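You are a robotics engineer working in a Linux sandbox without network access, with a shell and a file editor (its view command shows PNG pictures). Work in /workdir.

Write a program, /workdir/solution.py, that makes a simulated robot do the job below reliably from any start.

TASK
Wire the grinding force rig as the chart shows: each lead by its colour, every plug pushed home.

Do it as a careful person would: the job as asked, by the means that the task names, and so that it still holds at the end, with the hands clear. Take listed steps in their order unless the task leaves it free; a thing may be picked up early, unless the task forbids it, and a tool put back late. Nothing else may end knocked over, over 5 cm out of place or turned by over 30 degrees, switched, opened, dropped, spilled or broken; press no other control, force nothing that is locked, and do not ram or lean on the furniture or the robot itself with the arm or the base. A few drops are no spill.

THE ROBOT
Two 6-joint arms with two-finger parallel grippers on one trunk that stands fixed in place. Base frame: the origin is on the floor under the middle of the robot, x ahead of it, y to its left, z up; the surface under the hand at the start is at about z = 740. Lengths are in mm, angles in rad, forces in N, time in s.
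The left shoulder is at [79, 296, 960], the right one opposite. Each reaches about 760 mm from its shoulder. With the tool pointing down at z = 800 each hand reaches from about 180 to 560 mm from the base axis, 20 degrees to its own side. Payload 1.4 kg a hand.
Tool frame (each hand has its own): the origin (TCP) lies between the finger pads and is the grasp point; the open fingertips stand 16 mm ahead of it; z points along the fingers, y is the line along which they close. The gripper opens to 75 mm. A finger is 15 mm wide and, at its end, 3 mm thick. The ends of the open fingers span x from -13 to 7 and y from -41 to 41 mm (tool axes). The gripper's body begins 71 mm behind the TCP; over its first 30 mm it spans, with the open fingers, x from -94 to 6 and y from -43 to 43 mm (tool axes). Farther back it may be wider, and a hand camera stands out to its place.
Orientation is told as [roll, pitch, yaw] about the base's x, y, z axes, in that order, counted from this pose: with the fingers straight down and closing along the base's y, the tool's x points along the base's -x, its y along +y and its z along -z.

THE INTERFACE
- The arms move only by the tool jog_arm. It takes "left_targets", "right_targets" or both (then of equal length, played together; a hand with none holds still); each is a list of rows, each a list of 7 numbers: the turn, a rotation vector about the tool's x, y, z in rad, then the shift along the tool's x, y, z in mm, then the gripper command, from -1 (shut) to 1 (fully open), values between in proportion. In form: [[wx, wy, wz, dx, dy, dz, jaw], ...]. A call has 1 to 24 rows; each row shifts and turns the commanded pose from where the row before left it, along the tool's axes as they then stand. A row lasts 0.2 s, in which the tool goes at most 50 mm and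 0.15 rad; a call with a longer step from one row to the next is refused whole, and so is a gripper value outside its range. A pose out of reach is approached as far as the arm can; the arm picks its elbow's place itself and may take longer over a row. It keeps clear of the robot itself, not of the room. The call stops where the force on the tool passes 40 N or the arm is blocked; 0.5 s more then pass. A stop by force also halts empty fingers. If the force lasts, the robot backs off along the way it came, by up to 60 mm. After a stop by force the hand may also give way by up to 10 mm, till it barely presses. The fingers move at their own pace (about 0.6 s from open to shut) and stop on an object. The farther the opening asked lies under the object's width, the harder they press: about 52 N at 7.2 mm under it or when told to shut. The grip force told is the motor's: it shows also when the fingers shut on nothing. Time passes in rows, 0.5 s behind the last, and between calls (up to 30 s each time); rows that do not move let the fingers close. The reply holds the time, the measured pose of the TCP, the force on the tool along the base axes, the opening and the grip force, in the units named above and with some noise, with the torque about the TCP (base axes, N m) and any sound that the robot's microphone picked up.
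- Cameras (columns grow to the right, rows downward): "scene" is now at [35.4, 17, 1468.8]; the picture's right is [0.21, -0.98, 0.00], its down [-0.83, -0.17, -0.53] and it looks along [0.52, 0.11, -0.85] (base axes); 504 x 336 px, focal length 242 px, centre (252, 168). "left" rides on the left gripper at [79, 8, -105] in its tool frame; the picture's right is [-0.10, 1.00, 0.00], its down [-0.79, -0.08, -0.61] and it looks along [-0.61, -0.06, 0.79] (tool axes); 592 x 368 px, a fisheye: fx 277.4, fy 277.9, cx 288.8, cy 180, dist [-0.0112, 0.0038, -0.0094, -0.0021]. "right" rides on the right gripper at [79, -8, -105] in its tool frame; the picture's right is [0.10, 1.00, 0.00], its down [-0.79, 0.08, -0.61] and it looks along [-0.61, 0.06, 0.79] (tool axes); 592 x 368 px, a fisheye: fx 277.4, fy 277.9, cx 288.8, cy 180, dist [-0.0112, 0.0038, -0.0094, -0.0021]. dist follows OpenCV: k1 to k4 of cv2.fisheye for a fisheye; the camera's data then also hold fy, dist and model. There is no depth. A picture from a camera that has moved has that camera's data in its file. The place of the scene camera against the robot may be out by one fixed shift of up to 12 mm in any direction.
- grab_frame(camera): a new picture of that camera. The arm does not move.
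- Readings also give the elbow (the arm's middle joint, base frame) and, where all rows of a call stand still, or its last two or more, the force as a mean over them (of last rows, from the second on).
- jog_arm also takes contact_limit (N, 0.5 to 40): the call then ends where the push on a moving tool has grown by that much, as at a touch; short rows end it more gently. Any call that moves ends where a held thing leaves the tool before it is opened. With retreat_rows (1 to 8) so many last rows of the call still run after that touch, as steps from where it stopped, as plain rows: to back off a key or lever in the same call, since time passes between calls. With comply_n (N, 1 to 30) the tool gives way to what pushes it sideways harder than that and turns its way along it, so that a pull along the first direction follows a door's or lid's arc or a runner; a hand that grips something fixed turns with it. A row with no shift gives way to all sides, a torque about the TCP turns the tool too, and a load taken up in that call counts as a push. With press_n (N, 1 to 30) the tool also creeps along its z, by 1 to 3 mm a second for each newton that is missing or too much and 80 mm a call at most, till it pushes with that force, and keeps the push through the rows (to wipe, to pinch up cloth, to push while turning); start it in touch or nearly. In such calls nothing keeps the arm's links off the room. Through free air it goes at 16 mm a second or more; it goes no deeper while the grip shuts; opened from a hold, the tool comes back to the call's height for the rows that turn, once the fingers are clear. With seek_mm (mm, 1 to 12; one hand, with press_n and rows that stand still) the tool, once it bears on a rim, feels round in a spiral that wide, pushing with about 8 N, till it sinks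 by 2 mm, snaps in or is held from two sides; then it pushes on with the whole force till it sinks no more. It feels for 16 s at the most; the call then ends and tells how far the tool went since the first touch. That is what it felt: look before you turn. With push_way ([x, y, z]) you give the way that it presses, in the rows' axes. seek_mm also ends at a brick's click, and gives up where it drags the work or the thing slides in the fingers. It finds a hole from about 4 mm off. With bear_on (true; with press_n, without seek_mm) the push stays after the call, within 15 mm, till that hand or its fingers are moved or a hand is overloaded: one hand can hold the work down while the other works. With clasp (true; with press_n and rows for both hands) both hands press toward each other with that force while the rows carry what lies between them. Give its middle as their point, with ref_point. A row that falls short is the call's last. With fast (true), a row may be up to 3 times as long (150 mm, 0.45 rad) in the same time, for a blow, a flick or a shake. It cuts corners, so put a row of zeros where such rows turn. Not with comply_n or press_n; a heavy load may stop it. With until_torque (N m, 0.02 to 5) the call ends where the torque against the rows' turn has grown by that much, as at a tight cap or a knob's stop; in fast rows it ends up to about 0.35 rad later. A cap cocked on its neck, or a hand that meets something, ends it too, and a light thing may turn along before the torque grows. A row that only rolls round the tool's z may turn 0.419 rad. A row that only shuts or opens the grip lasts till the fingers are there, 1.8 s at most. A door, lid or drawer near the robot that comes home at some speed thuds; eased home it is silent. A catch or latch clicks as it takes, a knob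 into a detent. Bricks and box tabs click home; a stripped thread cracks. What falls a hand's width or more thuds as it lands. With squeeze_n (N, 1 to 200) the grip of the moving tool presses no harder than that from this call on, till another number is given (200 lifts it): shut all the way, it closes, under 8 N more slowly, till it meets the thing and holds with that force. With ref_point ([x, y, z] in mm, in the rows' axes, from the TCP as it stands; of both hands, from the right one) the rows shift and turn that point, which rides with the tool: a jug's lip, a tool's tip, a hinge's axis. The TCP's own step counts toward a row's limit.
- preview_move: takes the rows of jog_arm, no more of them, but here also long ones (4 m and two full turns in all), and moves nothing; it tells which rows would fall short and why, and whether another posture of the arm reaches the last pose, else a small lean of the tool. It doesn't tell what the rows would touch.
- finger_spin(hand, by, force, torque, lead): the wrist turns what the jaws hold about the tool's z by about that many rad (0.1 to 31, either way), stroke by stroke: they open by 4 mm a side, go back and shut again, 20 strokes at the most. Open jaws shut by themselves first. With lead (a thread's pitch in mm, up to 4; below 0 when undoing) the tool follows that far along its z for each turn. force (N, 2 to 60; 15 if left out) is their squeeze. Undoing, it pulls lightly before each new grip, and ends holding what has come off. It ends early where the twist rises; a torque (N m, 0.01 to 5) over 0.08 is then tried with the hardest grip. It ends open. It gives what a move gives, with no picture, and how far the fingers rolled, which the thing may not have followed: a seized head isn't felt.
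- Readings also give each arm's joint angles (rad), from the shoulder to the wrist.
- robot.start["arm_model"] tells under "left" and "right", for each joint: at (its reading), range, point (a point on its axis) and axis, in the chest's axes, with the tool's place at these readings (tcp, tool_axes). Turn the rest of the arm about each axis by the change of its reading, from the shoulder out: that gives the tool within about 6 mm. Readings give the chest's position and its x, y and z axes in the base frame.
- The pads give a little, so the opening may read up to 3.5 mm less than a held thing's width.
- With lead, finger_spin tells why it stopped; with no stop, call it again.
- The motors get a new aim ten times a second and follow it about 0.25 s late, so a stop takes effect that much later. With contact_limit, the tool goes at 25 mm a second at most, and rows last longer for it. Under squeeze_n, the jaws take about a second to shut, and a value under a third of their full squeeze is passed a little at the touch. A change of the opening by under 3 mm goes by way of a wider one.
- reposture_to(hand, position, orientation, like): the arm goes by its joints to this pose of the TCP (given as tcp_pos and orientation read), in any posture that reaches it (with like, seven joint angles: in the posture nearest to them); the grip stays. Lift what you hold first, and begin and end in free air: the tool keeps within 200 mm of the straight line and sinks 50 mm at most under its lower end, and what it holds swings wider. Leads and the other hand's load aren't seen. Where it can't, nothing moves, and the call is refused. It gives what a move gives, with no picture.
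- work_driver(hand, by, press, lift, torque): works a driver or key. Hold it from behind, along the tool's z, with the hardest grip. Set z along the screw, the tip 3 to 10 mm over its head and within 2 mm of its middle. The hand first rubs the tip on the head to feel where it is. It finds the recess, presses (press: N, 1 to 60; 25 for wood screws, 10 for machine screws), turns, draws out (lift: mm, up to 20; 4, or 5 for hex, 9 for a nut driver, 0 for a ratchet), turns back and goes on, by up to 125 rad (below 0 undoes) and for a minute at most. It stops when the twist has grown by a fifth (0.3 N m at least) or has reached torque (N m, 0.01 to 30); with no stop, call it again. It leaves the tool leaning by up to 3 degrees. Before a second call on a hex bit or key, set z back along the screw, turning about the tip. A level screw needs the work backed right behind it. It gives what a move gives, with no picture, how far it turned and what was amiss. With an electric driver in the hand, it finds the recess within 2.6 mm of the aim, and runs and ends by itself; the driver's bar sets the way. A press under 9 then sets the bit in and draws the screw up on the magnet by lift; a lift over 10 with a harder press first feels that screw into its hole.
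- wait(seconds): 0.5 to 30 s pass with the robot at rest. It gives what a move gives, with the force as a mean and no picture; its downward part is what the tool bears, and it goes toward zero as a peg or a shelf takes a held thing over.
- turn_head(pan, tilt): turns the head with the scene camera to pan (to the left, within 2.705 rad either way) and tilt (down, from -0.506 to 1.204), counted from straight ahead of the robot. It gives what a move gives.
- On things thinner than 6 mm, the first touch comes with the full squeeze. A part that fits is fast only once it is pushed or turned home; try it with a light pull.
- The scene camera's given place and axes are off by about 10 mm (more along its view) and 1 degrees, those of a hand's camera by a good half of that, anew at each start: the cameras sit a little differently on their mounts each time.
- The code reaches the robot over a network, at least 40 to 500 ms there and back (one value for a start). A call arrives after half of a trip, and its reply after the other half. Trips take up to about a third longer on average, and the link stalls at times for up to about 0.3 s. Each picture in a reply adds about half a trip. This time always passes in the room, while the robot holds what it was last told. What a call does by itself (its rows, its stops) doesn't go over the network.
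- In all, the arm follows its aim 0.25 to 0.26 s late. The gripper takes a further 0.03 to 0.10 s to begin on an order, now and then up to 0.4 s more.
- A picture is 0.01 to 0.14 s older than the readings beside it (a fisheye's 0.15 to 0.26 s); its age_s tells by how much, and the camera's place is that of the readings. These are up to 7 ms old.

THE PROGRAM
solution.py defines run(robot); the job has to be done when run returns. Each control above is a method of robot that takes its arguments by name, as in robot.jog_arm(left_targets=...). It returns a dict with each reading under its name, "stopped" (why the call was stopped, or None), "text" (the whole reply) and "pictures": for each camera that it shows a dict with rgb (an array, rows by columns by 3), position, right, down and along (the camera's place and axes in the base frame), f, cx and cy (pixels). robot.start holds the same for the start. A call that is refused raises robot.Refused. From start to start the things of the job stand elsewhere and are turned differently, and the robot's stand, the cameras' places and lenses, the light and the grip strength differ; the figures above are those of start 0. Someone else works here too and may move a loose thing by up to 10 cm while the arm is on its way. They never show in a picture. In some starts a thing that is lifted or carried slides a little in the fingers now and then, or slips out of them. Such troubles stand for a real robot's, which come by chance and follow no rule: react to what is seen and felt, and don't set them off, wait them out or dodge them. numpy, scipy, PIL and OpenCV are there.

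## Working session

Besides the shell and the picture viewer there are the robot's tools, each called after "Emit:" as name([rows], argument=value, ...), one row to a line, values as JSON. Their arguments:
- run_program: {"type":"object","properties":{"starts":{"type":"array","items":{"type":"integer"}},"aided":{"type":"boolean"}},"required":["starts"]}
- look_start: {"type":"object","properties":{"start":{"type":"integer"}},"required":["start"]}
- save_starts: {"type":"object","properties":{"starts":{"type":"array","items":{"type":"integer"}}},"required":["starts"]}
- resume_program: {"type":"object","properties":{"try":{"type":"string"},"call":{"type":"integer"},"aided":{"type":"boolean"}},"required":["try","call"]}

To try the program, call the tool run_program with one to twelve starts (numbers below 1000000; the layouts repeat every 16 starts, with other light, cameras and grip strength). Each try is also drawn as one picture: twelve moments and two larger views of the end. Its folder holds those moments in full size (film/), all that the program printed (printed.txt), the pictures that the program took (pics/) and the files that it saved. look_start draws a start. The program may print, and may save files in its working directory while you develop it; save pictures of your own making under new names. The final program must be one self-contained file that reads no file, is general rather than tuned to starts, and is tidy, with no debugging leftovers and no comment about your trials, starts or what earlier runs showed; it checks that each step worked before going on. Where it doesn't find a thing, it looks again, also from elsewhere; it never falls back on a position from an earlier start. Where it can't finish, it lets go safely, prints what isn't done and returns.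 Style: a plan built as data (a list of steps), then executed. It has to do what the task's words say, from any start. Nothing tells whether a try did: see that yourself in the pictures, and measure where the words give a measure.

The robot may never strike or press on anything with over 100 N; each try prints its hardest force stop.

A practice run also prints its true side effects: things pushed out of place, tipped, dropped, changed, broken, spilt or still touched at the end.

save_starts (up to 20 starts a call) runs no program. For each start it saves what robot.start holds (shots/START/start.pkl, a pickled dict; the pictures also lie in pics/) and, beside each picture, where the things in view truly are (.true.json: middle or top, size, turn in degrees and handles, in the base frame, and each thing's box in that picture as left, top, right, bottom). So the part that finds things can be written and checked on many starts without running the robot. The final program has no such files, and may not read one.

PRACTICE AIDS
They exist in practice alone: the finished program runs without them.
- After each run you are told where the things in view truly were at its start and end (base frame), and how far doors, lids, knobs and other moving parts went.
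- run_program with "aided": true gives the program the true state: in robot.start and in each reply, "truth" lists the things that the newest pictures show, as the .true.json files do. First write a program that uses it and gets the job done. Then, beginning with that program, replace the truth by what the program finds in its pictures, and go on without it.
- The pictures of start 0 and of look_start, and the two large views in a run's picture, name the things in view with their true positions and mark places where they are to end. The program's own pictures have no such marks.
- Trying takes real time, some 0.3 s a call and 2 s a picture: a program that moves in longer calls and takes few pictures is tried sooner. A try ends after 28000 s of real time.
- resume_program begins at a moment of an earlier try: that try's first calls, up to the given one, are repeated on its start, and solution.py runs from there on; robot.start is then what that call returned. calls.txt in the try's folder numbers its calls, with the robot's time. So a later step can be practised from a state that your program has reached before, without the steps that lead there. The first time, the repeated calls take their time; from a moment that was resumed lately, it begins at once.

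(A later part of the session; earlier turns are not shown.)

```bash
cd /workdir && cat src/p6_job.py
```

```text
# ---------------------------------------------------------------- the job

FINGERTIP = np.array([5.5, 0.0, 16.0])  # the fingers' rear corner, which is lowest when they are swung forward
PITCH = 0.65                            # swung this far, the fingers bring a plug home without meeting the panel
PLUG_WIDTH = 11.8                       # the opening read with a barrel in the fingers
EMPTY_WIDTH = 0.7                       # and the most that is read with nothing in them
DEPTH_HOME = 10.0                       # how deep the pin goes
PUSHES = (6, 8.5, 10.5, 12)             # a harder push would slide the device
ROCKING = ((0, 0), (1, 0), (0, 1), (-1, 0), (0, -1), (1, 0), (0, 0), (0, 0))

Grasp = namedtuple("Grasp", "yaw pitch roll opening")
Pinch = namedtuple("Pinch", "cost spot yaw reach grasp")
Step = namedtuple("Step", "action arguments tries")


def grasp_pose(spot, grasp, height=0.0):
    """The hand's pose with its fingertips this far over the bench, on either side of a spot."""
    rot = attitude(grasp.yaw, grasp.pitch, grasp.roll)
    upward = attitude(grasp.yaw, 0, grasp.roll) @ -UP
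    lowest = TABLE + height + (grasp.opening / 2 + 2) * abs(np.sin(grasp.roll))
    corner = spot - 6.5 * heading(grasp.yaw) + upward * (lowest - spot[2]) / upward[2]
    return corner - rot @ FINGERTIP, rot


def side_for(sockets):
    return next(side for side, devices in DEVICES_OF.items() if all(device in devices for device, _ in sockets))


class Job:
    """The steps of the plan, and what they know of the bench."""

    def __init__(self, robot):
        self.robot = robot
        self.arms = {side: Arm(robot, side) for side in DEVICES_OF}
        self.rig = Rig()
        self.loose = {colour: [] for colour in CHART}
        self.lengths = dict.fromkeys(CHART, SHORTEST_LEAD)
        self.misses = dict.fromkeys(CHART, 0)
        self.gripped = []
        self.parked, self.surveyed, self.doubtful = set(), set(), set()

    def free_sockets(self, colour):
        return [socket for socket in CHART[colour] if socket not in self.rig.plugged]

    # ------------------------------------------------------------ getting about

    def clearance(self, poses, opening, hold=None):
        points = hand_points(opening)
        if hold:
            points = np.vstack([points, hold.tip, cylinder(hold.centre, hold.axis, BARREL_RADIUS, -15, 15)[::5]])
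        return self.rig.distance(np.array([p + points @ rot.T for p, rot in poses])).min()

    def travel(self, arm, goal, hold=None, rest=1, low=False):
        """Go to a pose by the lowest way that keeps clear of the rig; over the cables, unless told to stay low."""
        start, laden = arm.pose, arm.opening == 0
        opening = max(arm.opening, arm.width)
        needed = min(15.0, self.clearance([start, goal], opening, hold) - 3)
        ways = [(0, 815), (40, 815), (0, 850), (40, 850)] + [(80, 830), (0, 930), (80, 930)] * (not laden)
        if low or apart(start[0], goal[0]) < 60 or min(start[0][2], goal[0][2]) > 815:
            ways.insert(0, (0, 0))
        best = None
        for back, height in ways:
            way = [(np.array([p[0] - back, p[1], max(p[2], height)]), rot) for p, rot in (start, goal)] + [goal]
            between = [(p0 + (p1 - p0) * k, turn(turn_between(rot0, rot1) * k) @ rot0)
                       for (p0, rot0), (p1, rot1) in zip([start] + way, way) for k in np.linspace(0.1, 1, 10)]
            room = self.clearance(between, opening, hold)
            better = (best is None or room > best[0]) and not any(arm.meets_trunk(*pose, -6) for pose in between[10:])
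            if better and all(arm.solve(*pose, exact=False) is not None for pose in between[9::5]):
                best = room, way
                if room >= needed:
                    break
        if best is None or best[0] < min(needed, 3):
            raise Trouble(f"no clear way for the {arm.side} arm")
        way = [pose for pose, last in zip(best[1], [start] + best[1])
               if pose is goal or np.linalg.norm(pose[0] - last[0]) + 99 * np.linalg.norm(pose[1] - last[1]) > 4]
        arm.go(*way, rest=rest, step=15 if low else 25 if laden else 40)
        if not laden and arm.astray:
            print('   ASTRAY', arm.command[0] - arm.reading[0], goal[0], self.robot.n, file=self.robot.out) #D
            arm.start_afresh()
            raise Trouble(f"the {arm.side} arm did not get to {np.round(goal[0])}")

    def park(self, side):
        arm = self.arms[side]
        if side not in self.parked:
            self.travel(arm, (np.array([200.0, arm.sign * 560, 1000]), attitude(arm.sign * 0.9, 0.3)), rest=0)
            self.parked.add(side)

    def use(self, side):
        """An arm to work with, the other being out of its way."""
        self.park("left" if side == "right" else "right")
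        self.parked.discard(side)
        return self.arms[side]

    def put_down(self, arm, spot, grasp, height=45, low=False):
        self.travel(arm, grasp_pose(spot, grasp, height), rest=0, low=low)
        arm.go(grasp_pose(spot, grasp, 3), step=12)
        arm.set_opening(grasp.opening + 4)
        arm.go(grasp_pose(spot, grasp, 50), rest=0, step=15)

    def let_go(self, arm):
        """If the hand is shut, put what it holds back where it lay, and open it."""
        try:
            if arm.opening == 0 and arm.width > EMPTY_WIDTH:
                self.put_down(arm, *self.gripped[-1])
        finally:
            if arm.opening == 0:
                arm.set_opening(26.0)

    # ------------------------------------------------------------ looking at the rig

    def look_at(self, arm, device, swing, rise, pitch, roll=0.0):
        """A picture of a device's front, from swing to its left and from rise above; None if out of reach."""
        middle, yaw = on_front(self.rig.poses[device], 0.0), self.rig.poses[device][2] / 2
        rot = attitude(yaw + 1.25 * swing, pitch, roll)
        arm.opening = 75.0
        for distance in (250, 290, 340):
            camera = middle + distance * (np.sin(rise) * UP - np.cos(rise) * heading(yaw + swing))
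            pose = camera - rot @ arm.mount[0], rot
            if arm.solve(*pose) is not None and self.clearance([pose], 75) > 30:
                self.travel(arm, pose)
                return arm.look()
        return None

    def scan(self, arm):
        """Pictures of the row of devices from well above, one after the other."""
        arm.opening = 75.0
        for x, y, z in (360, 350, 930), (360, 100, 930), (400, 230, 910), (400, 0, 920), (400, 450, 910), (300, 230, 940):
            self.travel(arm, (np.array([x, arm.sign * y, z], float), attitude(0, 0.6)))
            yield arm.look()

    def survey(self, side):
        """Find this arm's devices and calibrate the arm on their sockets."""
        arm, rig, devices, views = self.use(side), self.rig, DEVICES_OF[side], []

        def calibrate():
            sightings = [seen for view in views for seen in rig.sightings(view) if seen.device in rig.poses]
            if not sightings:
                raise Trouble("no socket is to be seen")
            others = {device: pose for device, pose in rig.poses.items() if device not in devices and self.surveyed}
            misfit = rig.calibrate(arm, sightings, find_fingertips(views), sorted({seen.device for seen in sightings}))
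            rig.poses.update(others)
            return sightings, misfit

        for view in self.scan(arm):
            views.append(view)
            for seen in rig.sightings(view):
                if seen.device not in rig.poses:
                    rig.place_roughly(seen)
            if len(views) > 1 and set(devices) <= set(rig.poses):
                break
        else:
            raise Trouble("not found: " + ", ".join(sorted(set(devices) - set(rig.poses))))
        for device in devices:
            calibrate()
            for angles in ((0.65, 0.55, 0.45, -0.25), (0, 0.36, 0.75, 0), (-0.65, 0.5, 0.6, 0.25))[::-arm.sign]:
                views += filter(None, [self.look_at(arm, device, *angles)])
        sightings, misfit = calibrate()
        print(side, len(views), len(sightings), np.round(np.sort(misfit)[[len(misfit)//2,-3,-2,-1]], 2), rig.poses) #D
        self.robot.extra.append((side, arm.errors.copy(), {k: v.copy() for k, v in rig.poses.items()})) #D
        if np.median(misfit) > 1.0:
            raise Trouble(f"the {side} arm's pictures do not agree")
        if "heat probe" in devices:
            probe = [seen for seen in sightings if seen.device == "heat probe"]
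            rig.face(sorted(probe, key=lambda seen: apart(seen.view.place, rig.poses["heat probe"]))[:4])
        self.doubtful |= {seen.device for seen, off in zip(sightings, misfit) if off > 5 and seen.device in devices}
        self.surveyed.add(side)

    def relocate(self, arm, device):
        """Find a device again that may have been moved: from near by, else from above first."""
        rig, before = self.rig, self.rig.poses[device]
        free = sum((device, label) not in rig.plugged for label in RIG[device].sockets)
        print('   relocate', device) #D

        def whole(views):
            return (seen for view in views if view for seen in rig.sightings(view)
                    if seen.device == device and len(seen.offsets) == free)

        def close_looks():
            return list(whole(self.look_at(arm, device, swing, 0.55, 0.55) for swing in (0.45, 0, -0.45)))

        if free:
            sightings = close_looks()
            first = next(whole(self.scan(arm)), None) if len(sightings) < 2 else None
            if first:
                rig.place_roughly(first)
                sightings = close_looks()
            if len(sightings) > 1:
                rig.follow(sightings, (30.0, 30.0, 0.2))
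            if len(sightings) < 2 or max(map(rig.misplaced, sightings)) > 6:
                rig.poses[device] = before
                raise Trouble(f"the {device} is not found again")
            if free == 1:
                rig.face(sightings)
        print('   moved', rig.poses[device] - before) #D
        self.doubtful.discard(device)

    def inspect(self, side):
        """Check that each plug on this arm's side still sits in its socket."""
        arm = self.use(side)
        for device in DEVICES_OF[side]:
            unseen = [socket for socket, colour in self.rig.plugged.items()
                      if socket[0] == device and side_for(CHART[colour]) == side]
            for angles in ((0, 0.7, 0.2), (0.4, 0.6, 0.35), (-0.4, 0.6, 0.35)):
                view = self.look_at(arm, device, *angles) if unseen else None
                if view:
                    unseen = [socket for socket in unseen
                              if not seated(view, *self.rig.socket(socket), self.rig.plugged[socket])]
            for socket in unseen:
                print('   UNSEATED', socket) #D
                del self.rig.plugged[socket]
                self.doubtful.add(device)

    # ------------------------------------------------------------ looking at the leads

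    def plugs_on(self, bench, colour):
        """The plugs in view that may be a lead's loose ends."""
        if not self.free_sockets(colour):
            return []
        anchor = self.anchor(colour)
        return [plug for plug in bench.plugs(colour) if anchor is None or apart(plug.centre, anchor) < LONGEST_LEAD]

    def look_down(self, arm, spot, height=225):
        """Look at the bench round a spot from above, and note the plugs there."""
        arm.opening = 75.0
        outward = bearing(spot - arm.chain.points[0])
        for nearer, share, higher, pitch in product((0, 50, 100, 170), (0.4, 0.9), (0, 40, 80), (0.1, 0.3, 0.5)):
            rot = attitude(share * outward, pitch)
            camera = spot - nearer * heading(outward)
            camera += (height + higher) * (UP - heading(share * outward) / np.tan(1.28 - pitch))
            pose = camera - rot @ arm.mount[0], rot
            if self.clearance([pose], 75) > 20 and arm.solve(*pose) is not None:
                self.travel(arm, pose)
                break
        else:
            raise Trouble(f"the {arm.side} arm cannot look at {np.round(spot)}")
        view = arm.look()
        self.doubtful |= {seen.device for seen in self.rig.sightings(view)
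                          if seen.device in DEVICES_OF[arm.side] and self.rig.misplaced(seen) > 10}
        bench = Bench(view, self.rig, spot, 260.0, 1.2)
        for colour, known in self.loose.items():
            found = self.plugs_on(bench, colour)
            plugs = sorted(found + [plug for plug in known if not bench.shows(plug.centre)], key=lambda plug: -plug.score)
            self.loose[colour] = [plug for k, plug in enumerate(plugs)
                                  if all(apart(plug.centre, other.centre) > 30 for other in plugs[:k])]
        return bench

    def search(self, side):
        """Look over this arm's side of the bench for the leads."""
        arm = self.use(side)
        for y in (20, 250, 470):
            self.look_down(arm, np.array([340.0, arm.sign * y, LYING_Z]), 250)
        for colour, plugs in self.loose.items():
            if len(plugs) > 1:
                self.lengths[colour] = np.clip(apart(plugs[0].centre, plugs[1].centre), SHORTEST_LEAD, LONGEST_LEAD)
        print({c: [(p.centre[:2].round().tolist(), round(np.degrees(p.yaw)), round(float(p.score), 2)) for p in l] for c, l in self.loose.items()}) #D

    def forget(self, colour, gone):
        self.loose[colour] = [plug for plug in self.loose[colour] if apart(plug.centre, gone.centre) > 30]

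    def anchor(self, colour):
        """Where a lead's cable leaves its plugged end, if it has one."""
        for socket in CHART[colour]:
            if socket in self.rig.plugged:
                point, yaw = self.rig.socket(socket)
                return point - 40 * heading(yaw)
        return None

    def find(self, arm, colour):
        """Look from place to place for a loose end of a lead; a hidden plug is guessed from its cable."""
        middle, courses = np.mean([self.rig.socket(socket)[0] for socket in CHART[colour]], 0), []
        for x, aside in ((380, 0), (380, -200), (380, 200), (470, -120), (470, 120), (280, 0), (380, -400), (380, 400)):
            bench = self.look_down(arm, np.array([x, np.clip(middle[1] + aside, -560, 560), LYING_Z]), 250)
            if self.loose[colour]:
                return
            courses += bench.courses(colour)
        if not courses:
            raise Trouble(f"the {colour} lead is not found")
        course, anchor = max(courses, key=len), self.anchor(colour)
        course = max((course, course[::-1]), key=lambda way: apart(way[-1], middle if anchor is None else anchor))
        yaw = bearing(course[-1] - course[-4])
        self.loose[colour] = [Plug(course[-1] + BOOT_END * heading(yaw), yaw, 0.0)]

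    def examine(self, arm, colour, guess):
        """A close look at a plug: the bench round it, and the plug as it lies now.
< truncated lines 287-387 >
...t((10, 5), (0, 0.15, -0.15, 0.3, -0.3, 0.45, -0.45), (0.0, 0.35, 0.65)):
                    grasp = Grasp(wrap(yaw + about), pitch, roll, opening)
                    if abs(grasp.yaw) < 2.9 and self.fits(arm, spot, grasp, room):
                        yield Pinch(cost + 70 * abs(roll) + 6 * (10 - room) + 20 * pitch, spot, yaw, reach, grasp)
                        break

    def places(self, bench, colour, plug, pinch):
        """Where the plug might be laid free, with the pinch's new spot and its turn; the best first."""
        anchor, steps = self.anchor(colour), np.arange(-210, 211, 15.0)
        targets = plane_grid(plug.centre, heading(0), rightward(0), steps, steps)
        room = bench.room(bench.others(colour) | ~bench.seen)
        own_room = bench.room(bench.beyond(colour, plug.centre, pinch.reach + 60))
        options = []
        for spin in np.linspace(-2.0, 2.0, 11):
            yaw = pinch.yaw + spin
            spots = targets - pinch.reach * heading(yaw)
            free, own = (np.min([bench.at(image, targets + along * heading(yaw)) for along in lengths], 0)
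                         for image, lengths in ((room, np.linspace(-max(pinch.reach, 45), 20, 8)), (own_room, (-15, 20))))
            distance = self.rig.distance(targets)
            cost = (apart(spots, pinch.spot) + 45 * abs(spin) + 3 * np.maximum(25 - own, 0)
                    + 5 * np.maximum(35 - free, 0) + 20 * np.maximum(17 - free, 0) + 1.5 * np.maximum(100 - distance, 0))
            allowed = ((np.minimum(targets[..., 0] - 25, spots[..., 0]) > FARTHEST_EDGE - 5)
                       & (distance > 55) & (apart(targets, plug.centre) + 60 * abs(spin) > 40))
            if pinch.reach:
                # A plug trails behind the pinch, the more so the more cable there is between them.
                askew = abs(wrap(bearing(plug.centre - spots) - yaw))
                cost += 60 * askew
                allowed &= (askew < 40 / pinch.reach) & (apart(spots, plug.centre) > 1.25 * pinch.reach)
            if anchor is not None:
                allowed &= apart(spots, anchor) < max(self.lengths[colour] - pinch.reach - 70, apart(pinch.spot, anchor))
                cost += 40 * np.maximum(abs(wrap(bearing(spots - anchor) - yaw)) - 0.8, 0) * (pinch.reach == 0)
            options += [(c, target, new, spin) for c, target, new in zip(cost[allowed], targets[allowed], spots[allowed])]
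        return sorted(options, key=lambda option: option[0])

    def plan_shift(self, arm, bench, wide, colour, plug):
        """The cheapest pinch and place after which the plug can be taken."""
        bench = max((bench, wide), key=lambda view: min(len(view.tail(colour, plug)), 24))
        ways = []
        for pinch in sorted(self.pinches(arm, bench, colour, plug), key=lambda pinch: pinch.cost)[:10]:
            for cost, target, new, spin in self.places(wide, colour, plug, pinch)[:400]:
                yaw, laid = wrap(pinch.yaw + spin), pinch.grasp._replace(yaw=pinch.grasp.yaw + spin)
                if ways and pinch.cost + cost / 4 > ways[-1][0]:
                    break
                if (abs(yaw) < 2.1 and self.fits(arm, new, laid, 10)
                        and self.fits(arm, target, Grasp(yaw, PITCH, 0, 26), 20)
                        and self.fits(arm, target, Grasp(yaw + 0.3 * np.sign(yaw), PITCH, 0, 26))):
                    ways.append((pinch.cost + cost / 4, pinch, new, laid, Plug(target, yaw, 0.5)))
                    break
        if not ways:
            raise Trouble(f"there is no way to lay the {colour} plug free")
        print('   SHIFT', colour, ways[-1], 'call', self.robot.n) #D
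        return ways[-1][1:]

    def shift(self, arm, bench, colour, plug):
        """Draw a lead's end out to where its plug can be taken."""
        wide = self.look_down(arm, np.array([min(plug.centre[0], 370.0), plug.centre[1], LYING_Z]), 300)
        pinch, new, laid, expected = self.plan_shift(arm, bench, wide, colour, plug)
        arm.opening = pinch.grasp.opening
        self.travel(arm, grasp_pose(pinch.spot, pinch.grasp, 45), rest=0)
        self.close_on(arm, pinch.spot, pinch.grasp, 5 if pinch.reach else PLUG_WIDTH)
        print('   width', arm.width) #D
        if arm.width < EMPTY_WIDTH:
            raise Trouble(f"the fingers missed the {colour} lead")
        height = 18 if wide.headroom(colour, np.linspace(pinch.spot, new, 30)).min() > 20 else 55
        arm.go(grasp_pose(pinch.spot, pinch.grasp, height), rest=0, step=12)
        arm.look() #D
        self.forget(colour, plug)
        self.loose[colour].insert(0, expected)
        self.put_down(arm, new, laid, height, low=True)

    # ------------------------------------------------------------ plugging in

    def sight_socket(self, arm, hold, socket, roll, gap):
        """Hold the plug this far before its socket and look between the fingers; return the ring's place and the hold."""
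        device, label = socket
        camera = arm.camera_mount(arm.errors)[0]
        for aside in (0, 4, -4):
            point, yaw = self.rig.socket(socket)
            ring = hold.tip + gap * hold.axis
            aside += camera[1] * (1 - np.linalg.norm(ring - camera) / np.linalg.norm(hold.centre - camera))
            goal = point - aside * attitude(yaw, hold.pitch, roll)[:, 1] - 4 * UP
            self.travel(arm, hold.pose(goal - (gap + 6) * heading(yaw), yaw, roll), hold, rest=0)
            arm.creep(hold.tip, goal, heading(yaw), (gap + 3, gap))
            self.check_grip(arm, self.colour_of(socket))
            view = arm.look()
            self.robot.extra.append(('aim', len(self.robot.log) - 1, socket, gap, point, yaw)) #D
            hold = hold.as_seen(view)
            pixel = ring_near(view, point, yaw, 7)
            print('   ring score', round(view.ring_score, 2)) #D
            sightings = [seen for seen in self.rig.sightings(view) if seen.device == device and self.rig.misplaced(seen) < 8]
            if pixel is not None:
                sightings.append(Sighting(view, device, np.array([RIG[device].sockets[label]], float), pixel[None]))
            if sightings:
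                self.rig.follow(sightings)
            if pixel is not None:
                point, yaw = self.rig.socket(socket)
                print('   ring', view.on_plane(pixel, point, heading(yaw)) - point, point - self.robot.extra[-1][4]) #D
                return view.on_plane(pixel, point, heading(yaw)), hold
        self.doubtful.add(device)
        raise Trouble(f"socket {label} of the {device} is not where it was")

    @staticmethod
    def colour_of(socket):
        return next(colour for colour, sockets in CHART.items() if socket in sockets)

    def push_home(self, arm, hold, point, yaw, roll):
        """Feed the pin in and rock the plug under a growing push; True once it is fast, else it is drawn out again."""
        inward = heading(yaw)

        def depth():
            return (arm.where(hold.tip) - point) @ inward

        def pushing(depth, force, swing=0.0, nod=0.0):
            q = arm.aim(*hold.pose(point + depth * inward, yaw + 0.07 * swing, roll, 0.06 * nod), arm.slack)
            return q + arm.lead_for(q, force * inward, hold.tip)

        def state(): #D
            d = arm.where(hold.tip) - point #D
            return np.array([d @ inward, d @ rightward(yaw), d[2]]), arm.width #D
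        short, aside = arm.creep(hold.tip, point, inward, (26, 17, 11, 7.5, 4.5))
        print('   before', *state()) #D
        if short > 5 or aside > 4:
            raise Trouble("something holds the plug back")
        arm.snapped = False
        arm.creep(hold.tip, point, inward, (2, -0.5, -3))
        print('   in', *state()) #D
        home = DEPTH_HOME
        for force in PUSHES:
            if arm.snapped or depth() > home + 8 or arm.width < PLUG_WIDTH - 1.5 or force > 9 and depth() < 3:
                break
            reached = min(depth() + 1, home)
            arm.trace([pushing(reached, force, *rock) for rock in ROCKING])
            if force == PUSHES[0]:
                home = np.clip(depth() + 4, DEPTH_HOME, DEPTH_HOME + 8)
            print('   push', force, *state()) #D
        reached = depth() - 2
        arm.trace([pushing(reached, force) for force in (5, 2, 0, 0)])
        print('   rest', *state()) #D
        if arm.snapped:
            return True
        arm.look() #D
        arm.trace([pushing(reached - 2 * k, -1, *rock) for k, rock in enumerate(ROCKING)])
        print('   out', *state()) #D
        if depth() > home - 3:
            arm.trace([pushing(depth(), 0)] * 2)
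            return True
        return False

    def plug_in(self, arm, hold, colour, socket):
        """Put the held plug into its socket, let go and see that it stays."""
        point, yaw = self.rig.socket(socket)
        roll = max((0, 0.15, -0.15, 0.3, -0.3), key=lambda roll: min(8, self.clearance(
            [hold.pose(point + depth * heading(yaw), yaw, roll) for depth in (-60, -25, 10)], 24)) - abs(roll))
        for gap in (80, 68, 56):
            if arm.solve(*hold.pose(point - (gap + 10) * heading(yaw), yaw, roll)) is not None:
                hold = self.sight_socket(arm, hold, socket, roll, gap)[1]
                break
        for aside, above in ((0, 0), (0, 0), (0, 1.8), (0, -1.8), (1.8, 0), (-1.8, 0)):
            point, hold = self.sight_socket(arm, hold, socket, roll, 42)
            yaw = self.rig.socket(socket)[1]
            if abs(hold.pitch - PITCH - 0.04) > 0.15:
                raise Trouble(f"the {colour} plug has turned in the fingers")
            if self.push_home(arm, hold, point + aside * rightward(yaw) + above * UP, yaw, roll):
                break
        else:
            raise Trouble(f"the {colour} plug does not go in")
        arm.set_opening(24.0)
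        p, rot = arm.pose
        arm.go((p + 25 * UP - 4 * heading(yaw), rot), (p + 55 * UP - 25 * heading(yaw), rot), step=15)
        self.robot.extra.append(('home', len(self.robot.log), socket, colour, point, yaw)) #D
        if not seated(arm.look(), point, yaw, colour):
            raise Trouble(f"the {colour} plug did not stay in")
        self.rig.plugged[socket] = colour

    def pairings(self, colour):
        """Each loose end with its socket; first the one whose move drags or, worse, pushes the other end least."""
        sockets = self.free_sockets(colour)
        plugs = sorted(self.loose[colour][:len(sockets)], key=lambda plug: -plug.centre[1])
        if len(plugs) == 1:
            return [(plugs[0], sockets[0 if np.sin(plugs[0].yaw) > 0 else -1])]

        def disturbance(end):
            point, yaw = self.rig.socket(sockets[end])
            span = apart(point - 120 * heading(yaw), plugs[1 - end].centre)
            return max(0.4 * (span - 0.9 * self.lengths[colour]), 0.7 * self.lengths[colour] - span)

        return [(plugs[end], sockets[end]) for end in sorted(range(len(plugs)), key=disturbance)]

    def connect(self, colour):
        """Plug in one more end of a lead, shifting it first if it cannot be taken as it lies."""
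        if not self.free_sockets(colour):
            return
        arm, shifts = self.use(side_for(CHART[colour])), 0
        for _ in range(6):
            for device in self.doubtful & set(DEVICES_OF[arm.side]):
                self.relocate(arm, device)
            if not self.loose[colour]:
                self.find(arm, colour)
            blocked = []
            for guess, socket in self.pairings(colour):
                bench, plug = self.examine(arm, colour, guess)
                if plug is None or self.doubtful & set(DEVICES_OF[arm.side]):
                    continue
                print(colour, socket, plug.centre, round(np.degrees(plug.yaw)), plug.score, 'call', self.robot.n, 'pic', len(self.robot.log) - 1) #D
                grasp = self.choose_grasp(arm, bench, colour, plug, patient=shifts < 3)
                if grasp and (shifts or self.misses[colour] % 3 < 2):
                    self.misses[colour] += 1
                    hold = self.take(arm, colour, plug, grasp)
                    self.plug_in(arm, hold, colour, socket)
                    self.drag(colour, plug, socket)
                    self.misses[colour] = 0
                    return
                blocked.append((bench, plug))
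            if blocked:
                bench, plug = blocked[(shifts + self.misses[colour]) % len(blocked)]
                shifts += 1
                self.shift(arm, bench, colour, plug)
        raise Trouble(f"no end of the {colour} lead can be taken")

    def drag(self, colour, taken, socket):
        """Forget a plug that has been taken, and guess where it will drag the lead's other end."""
        point, yaw = self.rig.socket(socket)
        held = (point - 110 * heading(yaw)) * [1, 1, 0] + LYING_Z * UP
        reach = 0.9 * self.lengths[colour]
        self.forget(colour, taken)
        self.loose[colour] = [plug._replace(centre=held + unit(plug.centre - held) * min(apart(plug.centre, held), reach))
                              for plug in self.loose[colour][:len(self.free_sockets(colour))]]

    # ------------------------------------------------------------ the plan

    def wiring_plan(self):
        """A step for each plug still loose.

        Leads near the devices go first, before other cables hang over them; those with a covered plug go last.
        """
        def rank(colour):
            plugs = self.loose[colour][:2]
            return any(plug.covered for plug in plugs), -np.mean([plug.centre[0] for plug in plugs] or [0])

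        colours = sorted((colour for colour in CHART if side_for(CHART[colour]) in self.surveyed), key=rank)
        return [Step(self.connect, (colour,), 4) for colour in colours for _ in self.free_sockets(colour)]

    def execute(self, plan):
        for action, arguments, tries in plan:
            for _ in range(tries):
                try:
                    action(*arguments)
                    break
                except (Trouble, self.robot.Refused) as trouble:
                    print(f"{action.__name__} {' '.join(arguments)}: {trouble}")
                    print('TROUBLE', action.__name__, arguments, trouble, file=self.robot.out) #D
                    for arm in self.arms.values():
                        with suppress(Trouble, self.robot.Refused):
                            self.let_go(arm)


def run(robot):
    job = Job(robot)
    job.execute([Step(action, (side,), 3) for side in DEVICES_OF for action in (job.survey, job.search)])
    for _ in range(3):
        plan = job.wiring_plan()
        if plan:
            job.execute(plan + [Step(job.inspect, (side,), 2) for side in sorted(job.surveyed)])
    job.execute([Step(job.park, (side,), 3) for side in DEVICES_OF])
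    for colour in CHART:
        for device, label in job.free_sockets(colour):
            print(f"Not done: the {colour} lead is not in socket {label} of the {device}.")
            print('NOT DONE', colour, device, label, file=robot.out) #D
```

```bash
cd /workdir && sed -n 280,392p src/p6_job.py
```

```text
        course, anchor = max(courses, key=len), self.anchor(colour)
        course = max((course, course[::-1]), key=lambda way: apart(way[-1], middle if anchor is None else anchor))
        yaw = bearing(course[-1] - course[-4])
        self.loose[colour] = [Plug(course[-1] + BOOT_END * heading(yaw), yaw, 0.0)]

    def examine(self, arm, colour, guess):
        """A close look at a plug: the bench round it, and the plug as it lies now.

        That is None if it is gone, and has a score of 0 if the cable ends there but no plug shows.
        """
        for _ in range(3):
            self.forget(colour, guess)
            bench = self.look_down(arm, guess.centre)
            near = [plug for plug in self.plugs_on(bench, colour) if apart(plug.centre, guess.centre) < 160]
            if not near:
                break
            plug = min(near, key=lambda plug: apart(plug.centre, guess.centre) - 150 * min(plug.score, 0.7))
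            if apart(plug.centre, guess.centre) < 70 and bench.shows(plug.centre) or apart(plug.centre, guess.centre) < 15:
                return bench, plug
            guess = plug
        self.forget(colour, guess)
        onward = bench.cable(colour, guess.centre - BOOT_END * heading(guess.yaw), guess.yaw)
        return bench, guess._replace(score=0.0) if len(bench.tail(colour, guess)) > 8 > len(onward) - 2 else None

    # ------------------------------------------------------------ taking and shifting

    def fits(self, arm, spot, grasp, room=4.0):
        poses = [grasp_pose(spot, grasp, height) for height in (0, 38)]
        return self.clearance(poses, grasp.opening) > room and all(arm.solve(*pose) is not None for pose in poses)

    def choose_grasp(self, arm, bench, colour, plug, patient):
        """A grasp from which the plug can go straight into its socket, or None."""
        print('   clutter', [bench.clutter(colour, plug.centre, plug.yaw, o, 7, 24) for o in (26, 23, 20)], bench.headroom(colour, bench.tail(colour, plug)[:7]).min(), plug.covered) #D
        if plug.score == 0 or patient and bench.headroom(colour, bench.tail(colour, plug)[:7]).min() < 3:
            return None
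        for opening in (26, 23, 20):
            if bench.clutter(colour, plug.centre, plug.yaw, opening, 7, 24) <= (8 if patient else 60):
                for room, roll in product((9, 5), (0, 0.12, -0.12, 0.22, -0.22)):
                    if self.fits(arm, plug.centre, Grasp(plug.yaw, PITCH, roll, opening), room):
                        return Grasp(plug.yaw, PITCH, roll, opening)
        return None

    def close_on(self, arm, spot, grasp, width):
        """Set the fingertips down on the bench on either side of a spot and shut them on a thing this wide.

        A rolled hand stands on one finger, so it is set down again when they are nearly shut.
        """
        down = attitude(grasp.yaw, 0, grasp.roll) @ UP
        self.gripped.append((spot, grasp))
        arm.go(grasp_pose(spot, grasp, 27), rest=0)
        for opening, gaps in [(grasp.opening, (20, 15, 9, 4, 0))] + [(width + 5, (0,))] * (grasp.roll != 0):
            if opening != arm.opening:
                arm.set_opening(opening)
            p, rot = grasp_pose(spot, grasp._replace(opening=opening))
            goal = p + rot @ FINGERTIP
            if arm.creep(FINGERTIP, goal, down, gaps)[0] > 9:
                arm.go(grasp_pose(spot, grasp, 38), rest=0)
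                raise Trouble("the fingers do not get down to the bench")
            for gap in (-2.5, -5, -7):
                if arm.creep(FINGERTIP, goal, down, (gap,))[0] > 1.2:
                    break
            print('   down', arm.where(FINGERTIP) - goal, gap, arm.reply[arm.side + '_force'], arm.command[0] - arm.reading[0]) #D
        arm.set_opening(0.0)

    def take(self, arm, colour, plug, grasp):
        """Pick a plug up by its barrel and return how it sits in the fingers."""
        arm.opening = grasp.opening
        self.travel(arm, grasp_pose(plug.centre, grasp, 38))
        near = Bench(arm.look(), self.rig, plug.centre, 90.0, 0.7).fit_plug(colour, plug.centre, plug.yaw)
        shift, turned = near.centre - plug.centre, wrap(near.yaw - plug.yaw)
        along, aside = shift @ heading(plug.yaw), shift @ rightward(plug.yaw)
        print('   near', round(along, 1), round(aside, 1), round(np.degrees(turned), 1), near.score) #D
        if near.score < 0.35 or abs(along) > 16 or abs(aside) > 8 or abs(turned) > 0.2:
            # The hand's own shadow can hide a plug, so a second look from above is believed.
            if self.misses[colour] == 1:
                raise Trouble(f"the {colour} plug is not seen where it was")
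            along = aside = turned = 0.0
        spot = plug.centre + 0.15 * along * heading(plug.yaw) + aside * rightward(plug.yaw)
        grasp = grasp._replace(yaw=plug.yaw + turned / 2)
        self.close_on(arm, spot, grasp, PLUG_WIDTH)
        p, rot = arm.pose
        level = unit(rot.T @ heading(grasp.yaw) * [1, 0, 1])
        centre = spot + ((p + rot @ FINGERTIP)[2] + 0.5 - TABLE) * UP * (grasp.roll == 0)
        hold = Hold(rot.T @ (centre - p) * [1, 0, 1], np.arctan2(level[2], -level[0]))
        self.check_grip(arm, colour)
        arm.go(grasp_pose(spot, grasp, 40), step=10)
        self.check_grip(arm, colour)
        self.robot.extra.append(('hold', len(self.robot.log), colour, tuple(hold), arm.width)) #D
        return hold.as_seen(arm.look())

    def check_grip(self, arm, colour):
        if abs(arm.width - PLUG_WIDTH) > 1.5:
            raise Trouble(f"the fingers do not hold the {colour} plug's barrel (opening {arm.width} mm)")

    def pinches(self, arm, bench, colour, plug):
        """The ways to pinch a lead's end, by its barrel or its cable; best near the plug but past hanging leads."""
        course = bench.tail(colour, plug)[:int(min(self.lengths[colour] - 130, 190) / 6)]
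        crossed = bench.headroom(colour, course) < 3
        parts = [(0, plug.centre, plug.yaw, (26, 22), 7, 24)] if plug.score > 0 else []
        parts += [(k, course[k], bearing(course[k - 2] - course[k + 2]), (28, 22, 16), 3, 14)
                  for k in range(4, len(course) - 2, 2)]
        for k, spot, yaw, openings, *size in parts:
            reach = BOOT_END + 6 * k if k else 0.0
            cost, opening = min((3 * bench.clutter(colour, spot, yaw, opening, *size) + 2 * (openings[0] - opening),
                                 opening) for opening in openings)
            cost += reach / 4 + 60 * crossed[k:].any() + 30 * sum(apart(spot, old) < 15 for old, _ in self.gripped[-4:])
            for about in (0, np.pi):
                for room, roll, pitch in product((10, 5), (0, 0.15, -0.15, 0.3, -0.3, 0.45, -0.45), (0.0, 0.35, 0.65)):
                    grasp = Grasp(wrap(yaw + about), pitch, roll, opening)
                    if abs(grasp.yaw) < 2.9 and self.fits(arm, spot, grasp, room):
                        yield Pinch(cost + 70 * abs(roll) + 6 * (10 - room) + 20 * pitch, spot, yaw, reach, grasp)
                        break
```

```bash
cd /workdir && cat src/p5_leads.py src/e_log.py src/e_try.py
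```

```text
# ---------------------------------------------------------------- finding leads

BARREL_RADIUS, BARREL_HALF, PIN_TIP, BOOT_END = 6.0, 15.0, 25.0, 25.0  # a plug, from its barrel's middle
LYING_Z = TABLE + BARREL_RADIUS
SHORTEST_LEAD, LONGEST_LEAD = 280.0, 410.0
NEAREST_EDGE, FARTHEST_EDGE = 200.0, 260.0  # where the bench may begin
YAWS = np.linspace(-np.pi, np.pi, 48, endpoint=False)
AHEAD = np.array([heading(yaw) for yaw in YAWS])

Plug = namedtuple("Plug", "centre yaw score covered", defaults=[False])


def colour_share(rgb, colour):
    """From 0 to 1: how much of each pixel has this strong colour, whatever the light on it."""
    red, green, blue = np.moveaxis(rgb, -1, 0)
    excess, full = {
        "red": (red - np.maximum(1.5 * green - 0.5 * blue, blue), 0.62),
        "green": (green - np.maximum(red, blue), 0.42),
        "blue": (blue - np.maximum(red, green), 0.42),
        "yellow": (np.minimum(red, 1.3 * green) - blue - np.maximum(green - red, 0), 0.62),
    }[colour]
    return np.clip(excess / (rgb.max(-1) + 12) / full, 0, 1)


def cylinder(centre, axis, radius, start, end):
    """Points on both rims of a cylinder."""
    side = unit(np.cross(axis, UP + [0.01, 0, 0]))
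    angles = np.linspace(0, 2 * np.pi, 20, endpoint=False)[:, None]
    rim = centre + radius * (np.cos(angles) * side + np.sin(angles) * np.cross(side, axis))
    return np.vstack([rim + start * axis, rim + end * axis])


class Bench:
    """A hand camera's picture laid flat on the bench, as a map of each lead's colour."""

    def __init__(self, view, rig, middle, reach, step=1.0):
        self.view, self.step = view, step
        self.corner = np.array([middle[0] - reach, middle[1] - reach, LYING_Z])
        steps = np.arange(0, 2 * reach, step)
        points = plane_grid(self.corner, heading(0), heading(np.pi / 2), steps, steps)
        covered = cv2.dilate(np.maximum(rig.hidden(view), view.fingers()), np.ones((7, 7)))
        self.seen = view.shows(points) & (view.sample(points, covered) < 0.5)
        self.rgb = view.sample(points)
        self.maps = {colour: colour_share(self.rgb, colour) * self.seen for colour in CHART if colour != "white"}
        self.maps["white"] = self.white_share() * (points[..., 0] > self.front_edge() + 6)
        self.hanging = {colour: rig.socket(socket) for socket, colour in rig.plugged.items()}
        self.covers = {colour: self.cover(colour) for colour in CHART}

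    def front_edge(self):
        """The x of the bench's front edge: the last long, sharp line across the picture near the robot."""
        xs = np.arange(NEAREST_EDGE, FARTHEST_EDGE)
        points = plane_grid(self.view.place * [0, 1, 0] + TABLE * UP, heading(0), rightward(0), xs, np.arange(-200, 200, 4))
        light, shown = np.log(self.view.sample(points).mean(-1) + 15), self.view.shows(points)
        shown = shown[:, 4:] & shown[:, :-4]
        sharp = (abs(light[:, 4:] - light[:, :-4]) > 0.12) & shown
        return xs[2:-2][sharp.sum(0) > np.maximum(0.6 * shown.sum(0), 12)].max(initial=NEAREST_EDGE)

    def white_share(self):
        """White is what is narrow and much lighter than the bench on both sides of it."""
        grey = self.rgb.min(-1) + 6
        plain = (self.seen & (grey > 0.6 * self.rgb.max(-1))).astype(np.float32)
        light, weight = (cv2.GaussianBlur(image, (0, 0), 12 / self.step) for image in (grey * plain, plain))
        bench = np.where(plain > 0, grey, light / (weight + 1e-6))
        bench = cv2.resize(bench, None, fx=0.5, fy=0.5, interpolation=cv2.INTER_AREA).clip(0, 255).astype(np.uint8)
        disc = cv2.getStructuringElement(cv2.MORPH_ELLIPSE, (int(13 / self.step) | 1,) * 2)
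        bench = np.maximum(cv2.medianBlur(bench, int(22 / self.step) | 1), cv2.morphologyEx(bench, cv2.MORPH_OPEN, disc))
        excess = (grey / np.maximum(cv2.resize(bench, grey.shape[::-1]), 25) - 1) * plain
        top = cv2.dilate(cv2.GaussianBlur(excess, (0, 0), 1.0 / self.step), np.ones((int(7 / self.step) | 1,) * 2))
        return np.clip((excess / np.maximum(top, 0.4) - 0.25) / 0.5, 0, 1)

    def cover(self, colour):
        """Mask of where a lead may be. A plugged one hangs in the air, nearer to the camera than the map has it."""
        _, labels, stats, _ = cv2.connectedComponentsWithStats((self.maps[colour] > 0.5).astype(np.uint8))
        large = stats[:, cv2.CC_STAT_AREA] * self.step ** 2 > (110 if colour == "white" else 20)
        mask = (large[labels] & (labels > 0)).astype(np.uint8)
        heights = np.arange(0, 38 if colour in self.hanging else 1, 3)
        nadir, scales = self.cells(self.view.place), 1 - heights / (self.view.place[2] - LYING_Z)
        return np.max([cv2.warpAffine(mask, np.c_[k * np.eye(2), (1 - k) * nadir], mask.shape) for k in scales], 0)

    def others(self, colour, among=CHART):
        return np.max([self.covers[other] * (other != colour and other in among) for other in CHART], 0)

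    def cells(self, points):
        return (points[..., :2] - self.corner[:2]) / self.step

    def at(self, image, points, outside=0):
        """Values of a map at a two-dimensional array of points."""
        columns, rows = np.moveaxis(self.cells(points).astype(np.float32), -1, 0)
        return cv2.remap(np.asarray(image, np.float32), columns, rows, cv2.INTER_LINEAR, borderValue=outside)

    def silhouette(self, centre, yaw):
        """Outlines, in cells, of the barrel and the boot of a plug that lies there."""
        place = self.view.place
        for shape in ((BARREL_RADIUS, -BARREL_HALF, BARREL_HALF), (3.5, -BOOT_END, -BARREL_HALF)):
            rays = cylinder(centre, heading(yaw), *shape) - place
            yield self.cells(place + rays * (LYING_Z - place[2]) / rays[:, 2:])

    def fit_plug(self, colour, centre, yaw):
        """The plug whose outline fits best near this guess; its score tells how well."""
        half = int(56 / self.step)
        corner = np.round(self.cells(centre)).astype(int) - half
        shape = (2 * half + 1,) * 2
        columns, rows = np.meshgrid(*(np.arange(shape[0], dtype=np.float32) + np.float32(c) for c in corner))
        share, seen = (cv2.remap(image.astype(np.float32), columns, rows, cv2.INTER_NEAREST)
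                       for image in (self.maps[colour], self.seen))
        gain = share - 0.1 - 0.4 * seen

        def mask(x):
            barrel, boot = self.silhouette(centre + [x[0], x[1], 0], yaw + x[2] / 20)
            return np.maximum(outline(barrel, corner, shape), outline(boot, corner, shape))

        x = minimize(lambda x: -(mask(x) * gain).sum(), np.zeros(3), method="Nelder-Mead",
                     options={"initial_simplex": np.vstack([np.zeros(3), 3 * np.eye(3)]), "xatol": 0.1, "fatol": 1e9}).x
        inside = mask(x)
        rim = cv2.dilate(inside, np.ones((int(6 / self.step) * 2 + 1,) * 2)) - inside
        score = (inside * share).sum() / (inside.sum() + 1) - (rim * (share + 0.5 - 0.5 * seen)).sum() / (rim.sum() + 1)
        return Plug(centre + [x[0], x[1], 0], wrap(yaw + x[2] / 20), score)

    def clutter(self, colour, spot, yaw, opening, radius, ahead):
        """Area (mm2) of other cables at a part of a lead, where the fingers would catch them."""
        along, across = np.arange(-16, ahead + 1.0), np.arange(-opening / 2 - 4, opening / 2 + 4.1)
        points = plane_grid(spot, rightward(yaw), heading(yaw), across, along)
        own = self.at(self.maps[colour], points) * (abs(across) > radius + 5.5)
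        return (np.maximum(self.at(self.others(colour), points), own) > 0.5).sum()

    def room(self, taken):
        """Map of the distance to a mask."""
        return np.minimum(cv2.distanceTransform((taken == 0).astype(np.uint8), cv2.DIST_L2, 3), 1000) * self.step

    def headroom(self, colour, spots):
        """For each of a row of spots, how far aside of it the nearest other lead hangs."""
        return self.at(self.room(self.others(colour, self.hanging)), spots[None], 1000)[0]

    def beyond(self, colour, spot, reach):
        """Mask of a lead but for its part within reach of a spot."""
        (rows, columns), (column, row) = np.indices(self.seen.shape), self.cells(spot)
        return (self.maps[colour] > 0.5) & (np.hypot(columns - column, rows - row) * self.step > reach)

    def peaks(self, colour, blur, spacing):
        """Spots where a colour lies thickest, the thickest first."""
        thick = cv2.GaussianBlur(self.maps[colour].astype(np.float32), (0, 0), blur / self.step)
        cells = np.argwhere((thick > 0.42) & (thick == cv2.dilate(thick, np.ones((int(spacing / self.step),) * 2))))
        return [self.corner + np.array([column, row, 0]) * self.step
                for row, column in sorted(cells, key=lambda cell: -thick[tuple(cell)])]

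    def round_about(self, colour, spot, forward, sideways):
        """Mean of a colour over a pattern of points, for each of the pattern's turns about a spot."""
        spokes = [AHEAD * f + np.cross(AHEAD, UP) * s for f in forward for s in sideways]
        return self.at(self.maps[colour], spot + np.stack(spokes, 1)).mean(1)

    def cable(self, colour, spot, yaw):
        """A cable's course from a spot on, followed in steps of 6 mm and across short gaps."""
        course, lost = [spot], 0
        while lost < 6 and len(course) < 75:
            fits = self.round_about(colour, course[-1], (4, 8, 12), (-1.5, 0, 1.5)) - 0.25 * wrap(YAWS - yaw) ** 2
            yaw = YAWS[fits.argmax()]
            course.append(course[-1] + 6 * heading(yaw))
            lost = 0 if fits.max() > 0.3 else lost + 1
        return np.array(course[:len(course) - lost])

    def tail(self, colour, plug):
        """The cable's course from a plug on."""
        return self.cable(colour, plug.centre - BOOT_END * heading(plug.yaw), plug.yaw + np.pi)

    def courses(self, colour):
        """The stretches of a lead's cable that are in view."""
        found = []
        for spot in self.peaks(colour, 2.0, 20)[:20]:
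            if spot[0] > NEAREST_EDGE and all(apart(course, spot).min() > 10 for course in found):
                yaw = YAWS[self.round_about(colour, spot, (-12, -6, 6, 12), (-1, 1)).argmax()]
                found.append(np.vstack([self.cable(colour, spot, yaw + np.pi)[:0:-1], self.cable(colour, spot, yaw)]))
        return [course for course in found if len(course) > 10]

    def plug_at(self, colour, spot):
        """The plug that a thick spot would be; it scores less where the colour runs on ahead, or no cable behind."""
        fits = (self.round_about(colour, spot, (-12, -6, 6, 12), (-3, 3))
                + self.round_about(colour, spot, (-25, -30, -35, -40), (-1, 1))
                - self.round_about(colour, spot, (32, 37, 42), (-1, 1))
                - self.round_about(colour, spot, (-8, 0, 8), (-12, 12)))
        plug = self.fit_plug(colour, spot, YAWS[fits.argmax()])
        ahead, across = heading(plug.yaw), rightward(plug.yaw)
        onward = self.round_about(colour, plug.centre + BARREL_HALF * ahead, (15, 19, 23), (0,))
        top = plane_grid(plug.centre, across, ahead, np.arange(-4, 5), np.arange(-20, 12))
        tail = self.tail(colour, plug)
        bare = len(tail) < 6 and self.shows(tail[-1], 12)
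        score = plug.score - 0.2 * onward[abs(wrap(YAWS - plug.yaw)) < 1].max() - 0.15 * bare
        return plug._replace(score=score, covered=self.at(self.others(colour), top).mean() > 0.06)

    def plugs(self, colour):
        """The loose plugs of a colour, the clearest first."""
        found = []
        for spot in self.peaks(colour, 5.5, 25)[:6]:
            plug = self.plug_at(colour, spot)
            clear = plug.score > (0.58 if self.behind_own_end(colour, plug) else 0.42)
            if clear and plug.centre[0] > NEAREST_EDGE and all(apart(plug.centre, old.centre) > 14 for old in found):
                found.append(plug)
        return sorted(found, key=lambda plug: -plug.score)

    def behind_own_end(self, colour, plug):
        """Whether the lead's plugged end, which looks thick from near by, stands in the line of sight."""
        if colour not in self.hanging:
            return False
        point, yaw = self.hanging[colour]
        end = point - np.arange(0, 81, 10)[:, None] * heading(yaw) - self.view.place
        return np.linalg.norm(np.cross(end, unit(plug.centre - self.view.place)), axis=1).min() < 25

    def shows(self, spot, reach=30):
        steps = np.linspace(-reach, reach, 7)
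        return self.at(self.seen, plane_grid(spot, heading(0), rightward(0), steps, steps)).mean() > 0.95


class Hold(namedtuple("Hold", "centre pitch")):
    """A plug in the fingers: its barrel's middle in the tool frame, and the hand's pitch at which it is level."""

    @property
    def axis(self):
        return attitude(0, self.pitch)[0]

    @property
    def tip(self):
        return self.centre + PIN_TIP * self.axis

    def pose(self, tip, yaw, roll=0.0, nod=0.0):
        rot = attitude(yaw, self.pitch + nod, roll)
        return tip - rot @ self.tip, rot

    def as_seen(self, view):
        """The hold that this picture shows: from the top of the barrel's front rim and the bottom of its rear rim."""
        place, axes = view.arm.camera_mount(view.arm.errors)
        upward, shifts = attitude(0, self.pitch)[2], np.arange(-7, 7.01, 0.25)

        def edge(along, radius, angles):
            spokes = np.cos(angles)[:, None] * upward + np.sin(angles)[:, None] * [0, 1, 0]
            centres = self.centre + along * self.axis + shifts[:, None, None] * upward - place
            inner, outer = (np.log(view.sample(view.place + (centres + r * spokes) @ axes @ view.axes.T) + 15)
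                            for r in (radius - 0.8, radius + 0.8))
            contrast = np.linalg.norm(2 * (inner - outer) - (inner - outer).mean(-1, keepdims=True), axis=-1)
            return np.sort(contrast, 1)[:, :len(angles) * 2 // 3].mean(1) - 0.003 * shifts ** 2

        sector = np.linspace(0.3, 1.1, 8)
        scores = (edge(BARREL_HALF, BARREL_RADIUS, np.linspace(-0.9, 0.9, 13))[:, None]
                  + edge(-BARREL_HALF, BARREL_RADIUS + 1, np.pi + np.r_[-sector, sector])
                  - 0.012 * (shifts[:, None] - shifts) ** 2)
        front, rear = shifts[list(np.unravel_index(scores.argmax(), scores.shape))]
        print('   hold', front, rear, round(scores.max(), 2)) #D
        if scores.max() < 0.22:
            raise Trouble("the plug does not sit in the fingers")
        return Hold(self.centre + (front + rear) / 2 * upward, self.pitch - np.arctan2(front - rear, 2 * BARREL_HALF))


def seated(view, point, yaw, colour):
    """Whether this picture shows a plug of this colour in the socket at that point."""
    barrel = view.sample(plane_grid(point, rightward(yaw), -heading(yaw), np.arange(-8, 9), np.arange(8, 28, 2)))
    if colour == "white":
        share = (barrel.min(-1) > 0.75 * barrel.max(-1)) & (barrel.min(-1) > 0.8 * np.median(view.rgb))
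    else:
        share = colour_share(barrel, colour) > 0.4
    ring = ring_near(view, point, yaw, 4) #D
    print('   seated', colour, round(share.mean(), 2), round(view.ring_score, 2)) #D
    return share.mean() > 0.25 and ring_near(view, point, yaw, 4) is None
import pickle, traceback
np.set_printoptions(precision=2,suppress=True,linewidth=200)
class Logged:
    def __init__(s,robot): s._r=robot; s.log=[]; s.extra=[]; s.n=0
    def __getattr__(s,k): return getattr(s._r,k)
    def grab_frame(s,camera):
        r=s._r.grab_frame(camera=camera); s.n+=1
        import inspect
        s.log.append([camera,r.get('truth'),'/'.join(f.function for f in inspect.stack()[2:4])]); return r
    def jog_arm(s,**k):
        s.n+=1
        if s.n>1000: raise RuntimeError('dev budget')
        return s._r.jog_arm(**k)
    def reposture_to(s,**k): s.n+=1; return s._r.reposture_to(**k)
    def turn_head(s,**k): s.n+=1; return s._r.turn_head(**k)
    def save(s):
        pickle.dump((s.log,{k:v for k,v in s._r.start.items() if k!='pictures'}),open('log.pkl','wb')); pickle.dump(s.extra,open('extra.pkl','wb'))
_run=run
def run(robot):
    import sys,time
    robot=Logged(robot); robot.out=sys.stdout; sys.stdout=open('trace.txt','w',buffering=1); t=time.time()
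    try: _run(robot)
    except Exception: traceback.print_exc()
    sys.stdout.close();sys.stdout=robot.out
    print('real',round(time.time()-t),'cpu',round(time.process_time()),'pics',len(robot.log))
    robot.save()
```

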